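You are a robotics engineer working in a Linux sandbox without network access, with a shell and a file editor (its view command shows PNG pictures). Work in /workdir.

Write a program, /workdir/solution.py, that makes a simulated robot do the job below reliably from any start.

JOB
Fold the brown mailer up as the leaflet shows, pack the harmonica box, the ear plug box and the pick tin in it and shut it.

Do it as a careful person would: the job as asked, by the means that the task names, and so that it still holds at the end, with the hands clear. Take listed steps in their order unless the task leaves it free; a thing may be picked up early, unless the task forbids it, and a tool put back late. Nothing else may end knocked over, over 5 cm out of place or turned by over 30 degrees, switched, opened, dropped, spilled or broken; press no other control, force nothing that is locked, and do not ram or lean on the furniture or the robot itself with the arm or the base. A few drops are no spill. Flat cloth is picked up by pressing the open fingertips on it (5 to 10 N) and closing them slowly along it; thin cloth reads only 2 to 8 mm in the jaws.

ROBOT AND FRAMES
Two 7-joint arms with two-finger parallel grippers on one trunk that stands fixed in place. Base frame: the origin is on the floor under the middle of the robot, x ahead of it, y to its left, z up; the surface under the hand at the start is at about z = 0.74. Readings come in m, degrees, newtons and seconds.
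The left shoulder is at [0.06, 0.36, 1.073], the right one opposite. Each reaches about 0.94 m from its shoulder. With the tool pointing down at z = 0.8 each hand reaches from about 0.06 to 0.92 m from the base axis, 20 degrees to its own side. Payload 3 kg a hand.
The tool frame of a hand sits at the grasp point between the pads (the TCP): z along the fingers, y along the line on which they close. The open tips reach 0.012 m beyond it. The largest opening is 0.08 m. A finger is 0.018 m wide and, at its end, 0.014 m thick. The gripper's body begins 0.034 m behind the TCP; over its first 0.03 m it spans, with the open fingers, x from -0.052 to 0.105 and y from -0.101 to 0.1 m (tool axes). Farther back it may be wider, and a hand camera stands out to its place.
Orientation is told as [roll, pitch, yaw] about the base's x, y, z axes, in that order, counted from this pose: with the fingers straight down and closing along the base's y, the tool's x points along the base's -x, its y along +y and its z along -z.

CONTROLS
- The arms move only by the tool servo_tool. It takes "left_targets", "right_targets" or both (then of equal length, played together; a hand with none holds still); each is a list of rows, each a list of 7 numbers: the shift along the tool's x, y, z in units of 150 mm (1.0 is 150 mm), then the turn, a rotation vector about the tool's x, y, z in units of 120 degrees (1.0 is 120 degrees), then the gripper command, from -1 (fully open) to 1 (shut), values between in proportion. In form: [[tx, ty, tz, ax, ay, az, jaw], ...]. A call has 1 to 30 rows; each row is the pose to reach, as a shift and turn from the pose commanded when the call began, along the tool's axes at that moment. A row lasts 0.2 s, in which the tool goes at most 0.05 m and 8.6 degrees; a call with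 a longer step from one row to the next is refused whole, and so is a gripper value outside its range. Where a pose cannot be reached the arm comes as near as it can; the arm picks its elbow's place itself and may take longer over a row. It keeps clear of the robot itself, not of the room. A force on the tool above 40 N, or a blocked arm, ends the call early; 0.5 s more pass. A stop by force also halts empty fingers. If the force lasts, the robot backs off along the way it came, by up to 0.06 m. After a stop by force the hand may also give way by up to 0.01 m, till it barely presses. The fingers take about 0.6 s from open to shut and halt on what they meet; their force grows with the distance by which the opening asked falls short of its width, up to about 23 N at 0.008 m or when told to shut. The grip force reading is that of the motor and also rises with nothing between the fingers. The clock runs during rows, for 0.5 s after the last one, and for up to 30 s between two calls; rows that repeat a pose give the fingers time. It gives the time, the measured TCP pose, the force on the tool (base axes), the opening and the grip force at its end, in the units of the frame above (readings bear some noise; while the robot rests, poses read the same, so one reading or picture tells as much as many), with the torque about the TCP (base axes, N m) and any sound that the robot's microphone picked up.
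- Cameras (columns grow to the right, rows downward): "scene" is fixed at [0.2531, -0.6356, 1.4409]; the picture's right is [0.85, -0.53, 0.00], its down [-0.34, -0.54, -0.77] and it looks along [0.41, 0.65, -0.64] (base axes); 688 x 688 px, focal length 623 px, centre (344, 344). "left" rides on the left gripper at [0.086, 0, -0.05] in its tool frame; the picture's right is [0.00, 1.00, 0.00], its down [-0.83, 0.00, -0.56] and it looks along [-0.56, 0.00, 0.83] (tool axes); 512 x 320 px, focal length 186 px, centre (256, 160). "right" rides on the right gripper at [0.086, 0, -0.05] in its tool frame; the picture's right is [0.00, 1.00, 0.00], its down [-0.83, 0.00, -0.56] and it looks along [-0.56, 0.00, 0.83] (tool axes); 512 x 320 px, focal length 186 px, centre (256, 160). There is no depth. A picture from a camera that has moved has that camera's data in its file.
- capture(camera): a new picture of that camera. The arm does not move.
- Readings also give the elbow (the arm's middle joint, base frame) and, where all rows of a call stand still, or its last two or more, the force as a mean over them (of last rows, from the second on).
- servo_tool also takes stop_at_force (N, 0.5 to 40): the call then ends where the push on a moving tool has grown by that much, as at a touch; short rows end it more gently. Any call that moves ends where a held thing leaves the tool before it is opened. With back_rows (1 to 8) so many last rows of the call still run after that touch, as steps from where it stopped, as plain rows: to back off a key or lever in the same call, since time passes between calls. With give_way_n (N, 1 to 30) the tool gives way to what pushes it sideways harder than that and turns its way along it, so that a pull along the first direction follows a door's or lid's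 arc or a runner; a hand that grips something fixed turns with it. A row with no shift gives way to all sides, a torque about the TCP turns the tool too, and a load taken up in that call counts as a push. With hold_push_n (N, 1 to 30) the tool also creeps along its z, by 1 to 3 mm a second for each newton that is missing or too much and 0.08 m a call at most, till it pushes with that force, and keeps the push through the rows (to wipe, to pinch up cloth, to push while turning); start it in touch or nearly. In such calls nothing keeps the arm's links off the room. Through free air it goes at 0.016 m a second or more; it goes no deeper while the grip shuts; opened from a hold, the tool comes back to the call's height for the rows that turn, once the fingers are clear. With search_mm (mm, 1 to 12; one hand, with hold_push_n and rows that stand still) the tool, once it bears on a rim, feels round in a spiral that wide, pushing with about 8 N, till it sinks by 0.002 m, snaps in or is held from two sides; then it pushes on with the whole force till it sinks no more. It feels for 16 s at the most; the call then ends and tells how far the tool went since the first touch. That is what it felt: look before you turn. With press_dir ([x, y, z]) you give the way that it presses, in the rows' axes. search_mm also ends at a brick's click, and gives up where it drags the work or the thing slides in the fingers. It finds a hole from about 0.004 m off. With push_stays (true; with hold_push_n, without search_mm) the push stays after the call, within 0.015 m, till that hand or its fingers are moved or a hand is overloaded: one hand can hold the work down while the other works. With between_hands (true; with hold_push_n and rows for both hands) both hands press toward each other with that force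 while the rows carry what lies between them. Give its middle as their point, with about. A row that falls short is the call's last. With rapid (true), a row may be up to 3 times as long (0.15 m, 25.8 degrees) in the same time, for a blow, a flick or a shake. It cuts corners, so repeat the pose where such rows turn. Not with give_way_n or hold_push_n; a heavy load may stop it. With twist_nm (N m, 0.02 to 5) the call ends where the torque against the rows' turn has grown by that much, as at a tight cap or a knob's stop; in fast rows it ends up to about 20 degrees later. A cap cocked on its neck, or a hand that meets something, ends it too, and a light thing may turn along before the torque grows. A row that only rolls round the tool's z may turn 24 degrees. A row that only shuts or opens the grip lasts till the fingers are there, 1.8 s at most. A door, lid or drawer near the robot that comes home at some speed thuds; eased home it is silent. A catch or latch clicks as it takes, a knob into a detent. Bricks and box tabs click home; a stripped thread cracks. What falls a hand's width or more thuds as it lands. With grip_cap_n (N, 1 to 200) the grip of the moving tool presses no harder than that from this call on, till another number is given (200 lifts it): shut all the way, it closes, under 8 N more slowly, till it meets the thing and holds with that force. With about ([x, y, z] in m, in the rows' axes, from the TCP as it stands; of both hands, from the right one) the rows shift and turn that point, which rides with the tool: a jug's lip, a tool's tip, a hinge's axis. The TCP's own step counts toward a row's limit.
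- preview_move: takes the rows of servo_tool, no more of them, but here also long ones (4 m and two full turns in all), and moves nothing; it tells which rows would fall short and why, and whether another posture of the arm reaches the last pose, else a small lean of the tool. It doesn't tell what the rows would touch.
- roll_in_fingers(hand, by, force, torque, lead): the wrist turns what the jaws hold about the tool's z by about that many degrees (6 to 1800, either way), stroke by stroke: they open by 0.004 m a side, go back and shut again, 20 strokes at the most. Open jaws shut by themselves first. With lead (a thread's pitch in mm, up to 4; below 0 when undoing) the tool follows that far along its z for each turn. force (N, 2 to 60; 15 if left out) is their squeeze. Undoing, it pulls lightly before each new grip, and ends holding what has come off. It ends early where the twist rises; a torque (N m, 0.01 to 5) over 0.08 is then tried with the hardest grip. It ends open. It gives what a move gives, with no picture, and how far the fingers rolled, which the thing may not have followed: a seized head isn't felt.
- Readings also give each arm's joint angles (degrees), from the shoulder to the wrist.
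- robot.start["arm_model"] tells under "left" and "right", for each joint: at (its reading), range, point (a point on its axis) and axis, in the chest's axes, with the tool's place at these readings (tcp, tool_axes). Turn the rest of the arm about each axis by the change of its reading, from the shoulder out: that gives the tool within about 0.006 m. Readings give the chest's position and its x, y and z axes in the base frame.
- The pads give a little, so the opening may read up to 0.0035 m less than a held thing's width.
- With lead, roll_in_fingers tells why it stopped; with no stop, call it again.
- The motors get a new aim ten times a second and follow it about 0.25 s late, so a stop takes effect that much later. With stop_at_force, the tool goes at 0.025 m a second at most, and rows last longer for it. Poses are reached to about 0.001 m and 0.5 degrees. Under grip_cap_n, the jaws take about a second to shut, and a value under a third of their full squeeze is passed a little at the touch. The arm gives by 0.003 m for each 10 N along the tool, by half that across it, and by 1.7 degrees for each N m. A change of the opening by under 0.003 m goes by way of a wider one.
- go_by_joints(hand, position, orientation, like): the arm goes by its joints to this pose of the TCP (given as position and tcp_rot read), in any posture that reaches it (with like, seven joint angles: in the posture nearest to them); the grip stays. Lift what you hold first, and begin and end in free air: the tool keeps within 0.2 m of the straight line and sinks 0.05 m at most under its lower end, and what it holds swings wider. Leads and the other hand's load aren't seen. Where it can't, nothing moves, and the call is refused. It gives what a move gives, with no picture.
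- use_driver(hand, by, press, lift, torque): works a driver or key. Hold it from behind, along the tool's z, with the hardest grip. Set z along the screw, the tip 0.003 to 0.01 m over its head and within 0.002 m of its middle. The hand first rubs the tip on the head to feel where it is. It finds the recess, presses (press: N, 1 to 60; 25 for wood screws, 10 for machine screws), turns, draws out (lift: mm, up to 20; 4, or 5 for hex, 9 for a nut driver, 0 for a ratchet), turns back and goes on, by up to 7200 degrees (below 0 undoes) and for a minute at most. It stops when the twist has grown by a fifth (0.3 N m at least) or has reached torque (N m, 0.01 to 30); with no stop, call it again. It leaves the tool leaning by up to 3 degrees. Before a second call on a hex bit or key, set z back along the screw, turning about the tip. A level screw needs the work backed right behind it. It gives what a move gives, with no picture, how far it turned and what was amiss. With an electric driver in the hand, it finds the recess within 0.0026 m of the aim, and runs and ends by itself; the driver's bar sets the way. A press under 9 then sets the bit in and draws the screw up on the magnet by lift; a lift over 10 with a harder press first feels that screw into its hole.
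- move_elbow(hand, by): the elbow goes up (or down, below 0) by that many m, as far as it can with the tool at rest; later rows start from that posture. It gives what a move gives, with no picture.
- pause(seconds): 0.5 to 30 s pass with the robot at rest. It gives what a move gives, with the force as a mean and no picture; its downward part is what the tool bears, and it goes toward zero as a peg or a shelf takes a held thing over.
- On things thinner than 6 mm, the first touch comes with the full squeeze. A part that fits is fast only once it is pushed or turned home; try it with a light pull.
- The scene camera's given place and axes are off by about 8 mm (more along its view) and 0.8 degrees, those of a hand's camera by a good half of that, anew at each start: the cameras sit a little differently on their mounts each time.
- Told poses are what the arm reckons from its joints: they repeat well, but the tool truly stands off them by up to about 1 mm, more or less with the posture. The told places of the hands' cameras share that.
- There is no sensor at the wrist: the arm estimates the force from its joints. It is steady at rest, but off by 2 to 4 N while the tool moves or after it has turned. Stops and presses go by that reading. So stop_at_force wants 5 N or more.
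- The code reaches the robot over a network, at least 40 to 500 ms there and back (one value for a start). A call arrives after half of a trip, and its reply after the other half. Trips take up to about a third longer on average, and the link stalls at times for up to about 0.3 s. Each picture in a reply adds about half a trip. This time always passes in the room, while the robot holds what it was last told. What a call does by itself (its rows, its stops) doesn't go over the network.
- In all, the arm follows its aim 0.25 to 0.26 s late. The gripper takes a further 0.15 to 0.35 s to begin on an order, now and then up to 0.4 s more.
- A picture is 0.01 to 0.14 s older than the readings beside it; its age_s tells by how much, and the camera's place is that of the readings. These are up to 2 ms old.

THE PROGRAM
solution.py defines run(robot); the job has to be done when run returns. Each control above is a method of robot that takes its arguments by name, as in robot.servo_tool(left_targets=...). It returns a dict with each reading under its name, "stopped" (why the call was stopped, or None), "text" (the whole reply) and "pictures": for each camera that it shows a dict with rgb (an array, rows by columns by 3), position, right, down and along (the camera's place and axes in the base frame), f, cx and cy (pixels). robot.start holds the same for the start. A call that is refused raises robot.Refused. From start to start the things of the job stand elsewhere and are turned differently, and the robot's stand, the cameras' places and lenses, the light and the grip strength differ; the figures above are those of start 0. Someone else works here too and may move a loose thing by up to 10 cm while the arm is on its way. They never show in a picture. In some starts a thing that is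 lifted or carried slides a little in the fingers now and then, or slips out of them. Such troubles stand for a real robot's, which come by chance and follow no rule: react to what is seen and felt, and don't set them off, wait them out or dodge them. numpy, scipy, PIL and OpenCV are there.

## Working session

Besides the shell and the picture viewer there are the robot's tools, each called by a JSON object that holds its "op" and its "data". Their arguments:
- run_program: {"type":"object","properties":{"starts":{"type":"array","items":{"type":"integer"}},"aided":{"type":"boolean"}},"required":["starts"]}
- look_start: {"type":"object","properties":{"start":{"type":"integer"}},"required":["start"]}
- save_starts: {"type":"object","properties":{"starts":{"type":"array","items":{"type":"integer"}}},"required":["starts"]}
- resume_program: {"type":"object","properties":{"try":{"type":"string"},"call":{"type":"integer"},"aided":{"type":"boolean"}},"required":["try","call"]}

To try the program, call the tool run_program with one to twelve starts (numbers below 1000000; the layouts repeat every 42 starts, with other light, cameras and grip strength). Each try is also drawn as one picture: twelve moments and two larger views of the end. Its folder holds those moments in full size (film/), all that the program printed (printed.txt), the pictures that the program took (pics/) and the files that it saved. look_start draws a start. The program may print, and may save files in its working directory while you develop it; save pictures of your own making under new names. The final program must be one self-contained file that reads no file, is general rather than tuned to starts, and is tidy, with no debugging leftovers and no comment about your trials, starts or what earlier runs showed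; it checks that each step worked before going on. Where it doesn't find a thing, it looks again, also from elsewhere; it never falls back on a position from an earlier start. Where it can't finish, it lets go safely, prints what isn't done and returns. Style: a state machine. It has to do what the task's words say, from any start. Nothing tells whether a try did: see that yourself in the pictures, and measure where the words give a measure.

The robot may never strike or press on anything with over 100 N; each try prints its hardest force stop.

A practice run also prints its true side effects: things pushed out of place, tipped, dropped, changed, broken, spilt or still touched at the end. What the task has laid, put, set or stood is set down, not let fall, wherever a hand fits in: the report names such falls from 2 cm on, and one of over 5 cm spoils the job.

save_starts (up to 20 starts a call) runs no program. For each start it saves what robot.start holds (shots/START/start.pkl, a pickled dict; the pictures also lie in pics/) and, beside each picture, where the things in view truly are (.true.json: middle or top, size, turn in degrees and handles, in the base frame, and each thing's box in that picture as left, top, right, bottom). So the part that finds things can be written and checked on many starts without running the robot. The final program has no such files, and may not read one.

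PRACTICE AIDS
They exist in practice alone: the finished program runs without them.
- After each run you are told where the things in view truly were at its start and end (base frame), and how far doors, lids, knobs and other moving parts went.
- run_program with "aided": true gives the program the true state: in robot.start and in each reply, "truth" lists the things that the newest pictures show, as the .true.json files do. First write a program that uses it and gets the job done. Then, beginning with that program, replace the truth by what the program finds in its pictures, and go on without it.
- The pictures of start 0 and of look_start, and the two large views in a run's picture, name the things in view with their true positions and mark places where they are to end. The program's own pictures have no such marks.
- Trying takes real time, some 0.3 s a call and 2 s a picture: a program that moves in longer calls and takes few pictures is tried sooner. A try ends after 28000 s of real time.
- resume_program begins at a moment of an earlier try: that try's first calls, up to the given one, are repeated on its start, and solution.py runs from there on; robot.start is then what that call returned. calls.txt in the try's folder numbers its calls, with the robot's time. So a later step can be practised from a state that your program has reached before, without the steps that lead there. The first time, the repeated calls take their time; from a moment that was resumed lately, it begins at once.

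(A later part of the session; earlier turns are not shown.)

```bash
cd /workdir; ls; ls dev; cat dev/base.py
```

```text
dev
pics
runs
shots
solution.py
start0
tmp
v
base.py
e1.py
e10.py
e11.py
e12.py
e13.py
e14.py
e15.py
e16.py
e17.py
e18.py
e19.py
e2.py
e20.py
e21.py
e22.py
e3.py
e4.py
e5.py
e6.py
e7.py
e8.py
e9.py
j.py
k.py
last.sh
lay.py
ls.py
pics.py
sim.py
tools.py
import numpy as np, pickle, re
from scipy.spatial.transform import Rotation as Rot
np.set_printoptions(precision=4,suppress=True,linewidth=200)
R0=np.diag([-1.,1.,-1.])
HANDS=('left','right')
def rot_of(rpy): return Rot.from_euler('xyz',rpy,degrees=True).as_matrix()@R0
def rpy_of(R): return Rot.from_matrix(R@R0.T).as_euler('xyz',degrees=True)
def rvec(R): return Rot.from_matrix(R).as_rotvec()
def rmat(v): return Rot.from_rotvec(v).as_matrix()
def rx(d): return rmat([np.radians(d),0,0])
def ry(d): return rmat([0,np.radians(d),0])
def rz(d): return rmat([0,0,np.radians(d)])
def sind(a): return np.sin(np.radians(a))
def cosd(a): return np.cos(np.radians(a))
MID_YAW={'left':-65.,'right':80.}
def split(h,R):
    z=-R[:,2]; a=np.cross([0,0,1],z); n=np.linalg.norm(a); tilt=a/n*np.arctan2(n,z[2]) if n>1e-9 else a
    Z=rmat(-tilt)@R@R0; yaw=np.degrees(np.arctan2(Z[1,0],Z[0,0]))
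    return np.array([*np.degrees(tilt[:2]),(yaw-MID_YAW[h]+180)%360-180+MID_YAW[h]])
def join(o): return rmat(np.radians([o[0],o[1],0]))@rz(o[2])@R0
def turn(h,Ra,Rb):
    oa,ob=split(h,Ra),split(h,Rb); Rs=[join(oa+(ob-oa)*u) for u in np.linspace(0,1,5)]
    return 4*max(np.degrees(np.linalg.norm(rvec(a.T@b))) for a,b in zip(Rs,Rs[1:]))
class Way:
    """A waypoint: TCP (mm, base frame), tool axes, jaw gap (mm), mm per row."""
    def __init__(s,p=None,R=None,gap=None,v=40.,w=8.,rows=1):
        s.p=None if p is None else np.array(p,float); s.R=R; s.gap=gap; s.v=v; s.w=w; s.rows=rows
class Arms:
    def __init__(s,robot):
        s.r=robot; s.last=dict(robot.start); s.p={}; s.R={}; s.gap={}; s.cov={}; s.T={}; s.n=0; s.con={}; s.shot=lambda tag:None
        for h in HANDS:
            s.sync(h); s.gap[h]=float(np.clip(s.last[h+'_grip_width']*1000,0,80))
        s.note(robot.start)
    def note(s,rep):
        s.last.update(rep)
        for x in rep.get('contacts','').replace(' box','').replace(' plug','').replace(' tin','').split():
            k,f=x.split(':'); s.con[k]=max(s.con.get(k,0),float(f))
        for t in (rep.get('truth') or []): s.T[t['name']]=t
    def contacts(s): o=' '.join(f'{k}:{f:.0f}' for k,f in s.con.items()); s.con={}; return o
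    def meas(s,h): return np.array(s.last[h+'_position'])*1000,rot_of(s.last[h+'_tcp_rot'])
    def force(s,h): return np.array(s.last[h+'_wrist_force'])
    NOISE=np.diag([.55**2]*3+[np.radians(.15)**2]*3)
    def sync(s,h): s.p[h],s.R[h]=s.meas(h); s.cov[h]=2*s.NOISE
    def track(s,h,p,R,free):
        F=np.eye(6); F[:3,3:]=np.cross(np.eye(3),s.p[h]-p)
        s.cov[h]=F@s.cov[h]@F.T+s.NOISE*0.003; s.p[h],s.R[h]=p,R
        pm,Rm=s.meas(h); e=np.r_[pm-p,rvec(Rm@R.T)]
        if free and np.linalg.norm(e[:3])>2.5: print('RESYNC',h,f1(e[:3]),f0(s.force(h))); s.sync(h)
        elif free:
            K=s.cov[h]@np.linalg.inv(s.cov[h]+s.NOISE); d=K@e
            s.p[h]=p+d[:3]; s.R[h]=rmat(d[3:])@R; s.cov[h]=(np.eye(6)-K)@s.cov[h]
    def rows(s,P):
        rows={h:[] for h in P}; cur={h:(s.p[h],s.R[h],s.gap[h]) for h in P}
        for i in range(max(len(x) for x in P.values())):
            nxt={}; k=1
            for h,x in P.items():
                w=x[i] if i<len(x) and x[i] is not None else Way()
                nxt[h]=tuple(c if n is None else n for c,n in zip(cur[h],(w.p,w.R,w.gap)))
                k=max(k,w.rows,int(np.ceil(max(np.linalg.norm(nxt[h][0]-cur[h][0])/w.v,turn(h,cur[h][1],nxt[h][1])/w.w)-1e-6)))
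            for h in P:
                (p0,Ra,g0),(p1,Rb,g1)=cur[h],nxt[h]; oa,ob=split(h,Ra),split(h,Rb)
                rows[h]+=[(p0+(p1-p0)*j/k,join(oa+(ob-oa)*j/k),g1) for j in range(1,k+1)]
            cur=nxt
        return rows
    def move(s,left=None,right=None,free=False,jolts=3,**kw):
        P={h:x for h,x in zip(HANDS,(left,right)) if x}
        rows=s.rows(P)
        while any(rows.values()):
            args={h+'_targets':[[*map(float,s.R[h].T@(p-s.p[h])/150),*map(float,np.degrees(rvec(s.R[h].T@R))/120),float(1-g/40)] for p,R,g in x[:30]] for h,x in rows.items()}
            rep=s.r.servo_tool(**args,**kw); s.note(rep); s.n+=1
            extra=[l for l in rep['text'].split('\n') if not l.startswith(('t:','left_','right_','chest','left joints','right joints','stops so far'))]
            if extra: print('NOTE',s.n,[e.replace('out of reach, approached as far as the arm can','OOR').replace('the force on the tool passed its limit at','').split('(the read')[0][:110] for e in extra])
            if 'out of reach' in rep['text']:
                if max(map(float,re.findall(r'short by ([\d.]+) m',rep['text'])))>.004: raise SystemExit
            if not rep['stopped']:
                for h,x in rows.items():
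                    p,R,s.gap[h]=x[:30][-1]; s.track(h,p,R,free)
                rows={h:x[30:] for h,x in rows.items()}; continue
            jolts-=1
            if jolts<0: print('BLOCKED'); raise SystemExit
            k=max(0,int(re.search(r'row (\d+)',rep['stopped'])[1])-2)
            rest={h:rows[h][k:] if h in rows else [(s.p[h],s.R[h],s.gap[h])] for h in HANDS}
            for h in (HANDS if 'force' in rep['stopped'] else rows): s.sync(h)
            act=[h for h in HANDS if h in rows or np.linalg.norm(rest[h][0][0]-s.p[h])>1.5]
            back=s.rows({h:[Way(*rest[h][0],v=1.2,w=1)] for h in act}); n=max(map(len,rest.values()))
            rows={h:back[h]+(rest[h]+rest[h][-1:]*n)[1:n] for h in act}
        return rep
    def go(s,h,*ways,**kw): return s.move(**{h:list(ways)},**kw)
    def snap(s,cam,name=None):
        rep=s.r.capture(camera=cam); s.note(rep); s.n+=1
        return rep['pictures'][cam]
    def pause(s,t): s.note(s.r.pause(seconds=t)); s.n+=1
SH={'front wall':'FW','back wall':'BW','lid':'LID','tuck flap':'TF','left front ear':'LFE','left back ear':'LBE','right front ear':'RFE','right back ear':'RBE','left outer wall':'LO','left wall top':'LT','left inner wall':'LI','right outer wall':'RO','right wall top':'RT','right inner wall':'RI','left lid wing':'LW','right lid wing':'RW'}
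def angs(A,allz=False):
    T={t['name']:t for t in A.last.get('truth',[])}
    o=' '.join(f"{v}={T['brown mailer '+k]['now']:.0f}" for k,v in SH.items() if 'brown mailer '+k in T and (allz or abs(T['brown mailer '+k]['now'])>1.5))
    m=T.get('brown mailer')
    return o+(f" | {m['centre'][0]*1000:.0f} {m['centre'][1]*1000:.0f} {m['centre'][2]*1000:.0f} y{m['yaw']+90:.0f} t{m['tilt']}" if m else '')
def frame(A):
    c=np.array(A.T['brown mailer']['centre'])*1000; c[2]=740
    return c,rz(A.T['brown mailer']['yaw']+90)
def f1(v): return ' '.join(f'{x:.1f}' for x in v)
def f0(v): return ' '.join(f'{x:.0f}' for x in v)
def log(A,tag='',hands='lr'):
    o=f"{A.n} {tag} t={A.last['t']:.0f}"
    for h in HANDS:
        if h[0] in hands: o+=f" {h[0].upper()} e[{f1(A.meas(h)[0]-A.p[h])}] F[{f0(A.force(h))}] w{A.last[h+'_grip_width']*1000:.0f}"
    print(o,'::',angs(A),A.contacts()); A.shot(tag)
import builtins
_lf=open('log.txt','w')
def print(*a,**k): builtins.print(*a,**k,file=_lf,flush=True)
class Rec:
    def __init__(s,r): s._r=r; s.start=r.start; s.Refused=r.Refused; s._f=open('rec.pkl','wb'); s._w('start',{},r.start)
    def _w(s,n,k,rep): pickle.dump((n,k,{a:b for a,b in rep.items() if a!='pictures'}),s._f); s._f.flush()
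    def __getattr__(s,n):
        def f(**k):
            rep=getattr(s._r,n)(**k); s._w(n,k,rep); return rep
        return f
def campose(p,R): return np.array(p)-R@np.array([86,0,-50.])
```

```bash
cd /workdir; cat dev/j.py; echo ------; cat dev/k.py; echo -----; cat dev/e17.py; echo ----; cat dev/e21.py
```

```text
def side(s,lean,cam=1):
    """body along X, leaning outward on side s; cam=1: camera inward/up, -1 outward"""
    return rx(-s*lean)@rz(90*s*cam)@R0
def tips(gap,which=(1,-1)):
    return np.array([(x,f*(gap/2+y),12.) for f in which for x in(-8.7,8.7) for y in(0,13.5)])
class Job:
    def __init__(s,robot):
        s.A=A=Arms(Rec(robot)); s.robot=robot; s.locate()
    def locate(s): s.c,s.M=frame(s.A)
    def ang(s,n): return s.A.T['brown mailer '+{v:k for k,v in SH.items()}[n]]['now']
    def way(s,p,R,at=(0,0,12),gap=None,**k):
        return Way(s.c+s.M@(np.array(p,float)-R@np.array(at,float)),s.M@R,gap,**k)
    def low(s,p,R,gap,**k):
        """tip centre over p[:2], lowest point at p[2]"""
        dz=(tips(gap)@R.T)[:,2].min()-(R@[0,0,12.])[2]
        return s.way((p[0],p[1],p[2]-dz),R,gap=gap,**k)
    def hold(s,h,x,y,R,gap,z=3,depth=5):
        s.A.go(h,s.low((x,y,z+100),R,gap),s.low((x,y,z+8),R,gap,v=25),free=True)
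        s.A.go(h,s.low((x,y,z+2),R,gap,v=3),s.low((x,y,z-depth),R,gap,v=1.5)); log(s.A,'hold',h[0])
    def up(s,h,dz=130):
        A=s.A; A.go(h,Way(A.p[h]+[0,0,10],v=5),Way(A.p[h]+[0,0,dz],v=30),free=True)
    def pinch(s,h,H,az,L,yaw,top=40,m=5,cap=6,depth=4,t0=-1.7):
        """H hinge point, az outward direction, L length; yaw of the hand (az+-90)"""
        A=s.A; u=np.array([cosd(az),sind(az),0]); ax=np.cross(u,[0,0,1]); Rv=rz(yaw)@R0; sg=np.sign(Rv[:,1]@u)
        R=lambda t:rmat(ax*np.radians(t))@Rv
        P=np.array([*H,0])+u*(L+m-91)
        W=lambda z,t,g,d=0,**k:s.way(P+u*d+[0,0,z],R(t),at=(0,-sg*(g/2+11),12),**k)
        A.go(h,W(80,t0,80,gap=80),W(11,t0,80,v=25),free=True)
        A.go(h,W(5,t0,80,v=3),W(3-depth,t0,80,v=1.5)); log(A,'down',h[0])
        A.go(h,Way(gap=0,rows=1),grip_cap_n=cap); log(A,'shut',h[0])
        g=A.last[h+'_grip_width']*1000
        A.go(h,*[W(3-depth-np.interp(t,[t0,2],[0,2]),t,g,(80-g)/2) for t in (0,2,*np.arange(4,top+1,3))]); log(A,'roll',h[0])
        g2=A.last[h+'_grip_width']*1000
        A.go(h,Way(gap=min(80,g2+6),rows=2),grip_cap_n=200)
        A.go(h,W(10,top,g,8,v=4),W(25,top-10,g,15,gap=80,v=8),W(70,0,80,15,v=20),free=True); log(A,'rel',h[0]); s.locate()
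    def front(s,top=138):
        A=s.A
        s.pinch('left',(-49,30),180,74,-90)
        A.go('left',s.way((0,45,150),rz(-90)@R0))
        s.hold('left',25,40,ry(10)@rz(-179)@R0,60)
        R=side(-1,15,-1); y=-72; L=lambda x,z,**k:s.low((x-13.5,y,z),R,0,**k)
        A.go('right',L(-133,100),L(-133,9,v=25),free=True)
        A.go('right',L(-130,4,v=3),L(-120,4,v=3),*[L(-46-73*cosd(a),73*sind(a)-12,v=6) for a in range(15,66,10)]); log(A,'lift2','r')
        A.go('right',L(-100,50,v=8),L(-100,42,v=8),*[L(-49-60*cosd(a)-1.5*sind(a),1.5+60*sind(a)-1.5*cosd(a),v=9) for a in np.linspace(60,top,8)]); log(A,'over','r')
        A.go('right',*[L(-49-60*cosd(a),1.5+60*sind(a),v=12) for a in np.linspace(top,.58*top-25,6)]); s.up('right'); log(A,'rel','r')
        s.up('left'); A.go('left',s.way((0,200,180),rz(-90)@R0),s.way((0,200,180),R0))
    def ear(s,sd,f):
        """f=-1 front, +1 back"""
        A=s.A; h='left' if sd>0 else 'right'; R=side(sd,62); z=25; xh=f*(49+z/np.tan(np.radians(max(40,s.ang('FW' if f<0 else 'BW')))))
        def P(e,rho,corner,**k):
            return s.way((xh-f*(rho*sind(e)-1.5*cosd(e))+f*corner*13.5,sd*(84.8+rho*cosd(e)+1.5*sind(e)),z),R,at=(8.7,0,12),gap=0,**k)
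        A.go(h,s.way((f*80,sd*160,120),R,gap=0),s.way((f*80,sd*150,z),R,at=(8.7,0,12),v=25),P(-15,33,1,v=15),free=True)
        A.go(h,*[P(e,33,1,v=7) for e in (0,20,40,60,80)],P(85,32,-1,v=7)); log(A,'ear90',h[0])
        A.go(h,*[P(e,30,-1,v=6) for e in (100,120,135,145)]); log(A,'ear135',h[0])
        A.go(h,*[P(e,30,-1,v=10) for e in (130,100,60)],s.way((0,sd*160,60),R),s.way((0,sd*200,150),R)); log(A,'rel',h[0])
    def roll(s,sd,x=0):
        A=s.A; h='left' if sd>0 else 'right'
        def pt(a,b,r):
            d=lambda t:np.array([cosd(t),sind(t)])
            return np.array([88.2,1.5])+73.1*d(a)+6.8*d(a+b/2)+r*d(a+b)-1.5*d(a+b+90)
        def L(q,lean,dz=0,**k): return s.way((x,sd*q[0],q[1]),rx(-sd*lean)@R0,at=(0,-sd*53,12-dz),gap=80,**k)
        A.go(h,L((252,80),0),L((252,12),0,v=25),free=True)
        A.go(h,L((250,4),0,v=4),L((238,4),0,v=4),*[L(pt(0,b,69),l,12,v=6) for b,l in ((20,0),(30,0),(40,0),(50,0),(60,0),(70,0),(80,0))]); log(A,'lift',h[0])
        A.go(h,*[L(pt(a,b,57),0,v=8) for a,b in ((5,85),(15,85),(30,85),(45,85),(60,85),(75,85),(88,85))]); log(A,'up',h[0])
        def G(y,z,g,**k): return s.way((x,sd*y,z),R0,at=(0,sd*g/2,12),gap=g,**k)
        A.go(h,*[L(pt(90,b,57),0,v=6) for b in (95,105,115)]); log(A,'over',h[0])
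        A.go(h,*[G(y,z,g,rows=2) for y,z,g in ((112,50,70),(102,48,60),(92,46,50),(90,42,44),(90,38,38),(90,35,32))]); log(A,'down',h[0])
        for g in (26,20,16,13,10): A.go(h,G(89.7,35,g,rows=2)); log(A,f'g{g}',h[0])
        A.go(h,Way(gap=0,rows=2)); log(A,'pinch',h[0])
        A.go(h,Way(gap=30,rows=3)); log(A,'open',h[0]); s.up(h); log(A,'up',h[0])
PIV={'FW':(-49,0),'BW':(49,0),'LID':(122.1,0),'TF':(216.6,0),'LO':(0,88.2),'LT':(0,161.3),'LI':(0,168.1),'RO':(0,-88.2),'RT':(0,-161.3),'RI':(0,-168.1)}
def frame(A):
    T={t['name']:t for t in A.last['truth']}; P=[];Q=[]
    for k,v in SH.items():
        t=T.get('brown mailer '+k)
        if t and v in PIV and 'pivot' in t and t['pivot'][2]<.7435: P.append(complex(*PIV[v])); Q.append(complex(*t['pivot'][:2])*1000)
    if len(P)<3:
        c=np.array(A.T['brown mailer']['centre'])*1000; c[2]=740
        return c,rz(A.T['brown mailer']['yaw']+90)
    P,Q=np.array(P),np.array(Q); r=((Q-Q.mean())*(P-P.mean()).conj()).sum(); r/=abs(r); c=Q.mean()-r*P.mean()
    return np.array([c.real,c.imag,740]),rz(np.degrees(np.angle(r)))
------
def unit(a): return np.array([cosd(a),sind(a)])
def hand(sd): return 'left' if sd>0 else 'right'
class Job(Job):
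    def lag(s,h): return s.M.T@(s.A.meas(h)[0]-s.A.p[h])
    def fw(s,sd,a,r,gap=None,tilt=None,y=64,g=None,dz=0,**k):
        """outer pad's edge on the outer face of the front wall standing at a"""
        R=ry((a if tilt is None else tilt)-90)@side(sd,22,-1); g=(3 if not gap else gap) if g is None else g
        return s.way((-49-r*cosd(a)-1.5*sind(a),sd*y,1.5+r*sind(a)-1.5*cosd(a)+dz),R,at=(0,-np.sign(R[0,1])*g/2,12),gap=gap,**k)
    def hold(s,h,x,y,R,gap,z=3,depth=8):
        s.A.go(h,s.low((x,y,z+100),R,gap),s.low((x,y,z+8),R,gap,v=25),free=True)
        w=s.low((x,y,z-depth),R,gap,v=1.5); w.p[0]-=depth*.25
        s.A.go(h,s.low((x,y,z+1.5),R,gap,v=3),w); log(s.A,'hold',h[0])
    def front(s,itf=4,top=130):
        A=s.A; h='right'
        s.hold('left',16,48,ry(20)@rz(-179)@R0,50)
        R=side(-1,22,-1); at=(-np.sign(R[2,0])*8.7,np.sign(R[0,1])*12.8,12)
        y=-15; P=lambda x,z,**k:s.way((-49-x,y,z),R,at=at,gap=0,**k)
        L=73.4; z=1.3
        A.go(h,P(L+9,100),P(L+9,6,v=20),free=True)
        A.go(h,P(L+7,3.5,v=3),P(L+3,z,v=1),P(L-itf,z,v=1)); log(A,'touch')
        r=L-itf; y+=s.lag(h)[1]
        arc=lambda a,r,dz=0,**k:P(r*cosd(a)+1.5*sind(a),dz+1.5+r*sind(a)-1.5*cosd(a),**k)
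        A.go(h,*[arc(a,r-a/25,z) for a in np.linspace(0,36,16)]); log(A,'lift')
        A.go(h,arc(36,L+8,z,v=5),P(L+9,20,v=10),free=True); y=-80; s.locate()
        A.go(h,P(L+9,20),P(L+7,3,v=6),P(L-5,3,v=2),*[P((L-3)*cosd(a+12),3+(L-3)*(sind(a+12)-sind(12))) for a in np.linspace(0,33,10)]); log(A,'lift2')
        A.go(h,arc(55,L,-14,v=5),arc(70,L,-16,v=6),*[arc(a,56,v=7) for a in np.linspace(90,top,5)]); log(A,'over')
        A.go(h,*[arc(a,58,v=10) for a in np.linspace(top,90,4)],P(70,60,v=10),P(70,100,v=20),free=True); log(A,'rel'); s.locate()
        a=s.ang('FW'); t=max(a,62)
        C=lambda r,g,**k:s.fw(-1,a,r,g,t,g=3,**k)
        A.go(h,C(105,50),C(48,50,v=15),free=True)
        A.go(h,C(48,14,rows=3),s.fw(-1,t,48,0,rows=3)); log(A,'grip')
        s.up('left'); A.go('left',s.way((0,200,200),rz(-90)@R0)); s.locate()
    def swing(s,sd,a0,a1,**k):
        s.A.go(hand(sd),*[s.fw(sd,a,48,**k) for a in np.linspace(a0,a1,2+int(abs(a1-a0)/6))]); log(s.A,f'fw{a1}',hand(sd)[0])
    def front_ear(s,sd,top=124):
        A=s.A; h=hand(sd); R=side(sd,15,-1)
        P=lambda e,rho=33,z=42,**k:s.way((-49+rho*sind(e),sd*(84.8+rho*cosd(e)),z),R,gap=0,**k)
        A.go(h,P(-55,45,110),P(-55,45,v=20),free=True)
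        for a,b in ((-30,60),(60,100),(100,115),(115,top)):
            A.go(h,*[P(e,v=8) for e in np.linspace(a,b,5)]); log(A,f'ear{b}')
        A.go(h,P(100,v=8),P(70,v=8),P(40,v=8),P(30,40,110,v=20),free=True); log(A,'rel')
    def wall(s,sd,x=-15,itf=3.5):
        A=s.A; h=hand(sd)
        def L(q,lean=0,gap=0,**k): return s.way((x,sd*q[0],q[1]),rx(-sd*lean)@R0,at=(0,-sd*(gap/2+13.5 if gap else 12.8),12),gap=gap,**k)
        def G(q,lean,gap,**k): return s.way((x,sd*q[0],q[1]),rx(-sd*lean)@R0,at=(0,sd*gap/2,12),gap=gap,**k)
        o=hand(-sd)
        A.go(h,L((260,110),28),L((260,20),28,v=20),free=True)
        A.go(o,Way(A.p[o]+[0,0,55],v=10)); log(A,'raised')
        A.go(h,L((228,16),28,v=8)); log(A,'under')
        A.go(o,Way(A.p[o]-[0,0,45],v=10),Way(A.p[o]-[0,0,55],v=2)); log(A,'lowered')
        for pts in (((18,141,14,0),(25,141,14,0)),((35,142,14,0),(45,142,14,10)),((55,142,14,20),(65,142,14,34)),((75,142,14,34),(86,142,14,34))):
            A.go(h,*[L((88.2+151*cosd(a)-9,151*sind(a)-18),28,g,v=10) for a,_,_,g in pts]); log(A,f'a{pts[-1][0]}',h[0])
        yield
        LT=lambda b,r:np.array([88.2,74.6])+r*unit(90+b)+1.5*unit(b)
        A.go(h,L((94,108),28,34,v=8)); log(A,'slide',h[0])
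        for b0,b1 in ((0,30),(30,60),(60,90),(90,100)):
            A.go(h,*[L(LT(b,33),28,34,v=4) for b in np.linspace(b0,b1,3)]); log(A,f'b{b1}',h[0])
        for zz,l,g in ((55,22,34),(50,14,32),(44,6,30),(38,0,28),(38,0,20),(38,0,15),(38,0,12),(38,0,9)):
            A.go(h,G((89.7,zz),l,g,v=3,w=4,rows=3)); log(A,f'z{zz} g{g}',h[0])
        A.go(h,Way(gap=0,rows=2)); log(A,'pinch',h[0])
        A.go(h,Way(gap=30,rows=3)); log(A,'open',h[0]); s.up(h); log(A,'up',h[0])
-----
def run(robot,shot=None):
    J=Job(robot); A=J.A
    if shot: A.shot=shot
    Rd=ry(30)@R0
    def look(): A.go('left',Way(campose(J.c+J.M@[-60,80,170],Rd),Rd),free=True); A.snap('left'); print(angs(A,True))
    A.go('right',Way([450,-300,1050],R0,0)); look(); J.locate()
    J.front()
    J.swing(-1,67,90,dz=-5); J.locate()
    J.front_ear(1); J.locate()
    J.swing(-1,90,72,dz=-5); J.locate()
    for _ in J.wall(1): J.swing(-1,72,90,dz=-5)
    A.go('right',Way(gap=50,rows=3)); J.up('right'); log(A,'free'); look()
----
def run(robot,shot=None):
    J=Job(robot); A=J.A; s=J; h='left'; sd=1; x=-15
    def G(y,z,g,**k): return s.way((x,sd*y,z),R0,at=(0,sd*max(g,9)/2,12),gap=g,**k)
    def tab():
        a,b,c=s.ang('LO'),s.ang('LT'),s.ang('LI'); return f1(np.array([88.2,1.5])+73.1*unit(a)+6.8*unit(a+b)+74.2*unit(a+b+c))
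    for z,g in ((41,15),(44,12),(47,9),(50,6),(53,0),(50,0),(47,0),(44,0),(41,0),(38,0)):
        A.go(h,G(89.7,z,g,rows=4)); log(A,f'z{z} g{g} tab {tab()}',h[0])
    A.go(h,Way(gap=30,rows=3)); log(A,'open',h[0]); s.up(h); log(A,'up',h[0])
    A.go('right',Way(gap=50,rows=3)); J.up('right'); log(A,'free')
```

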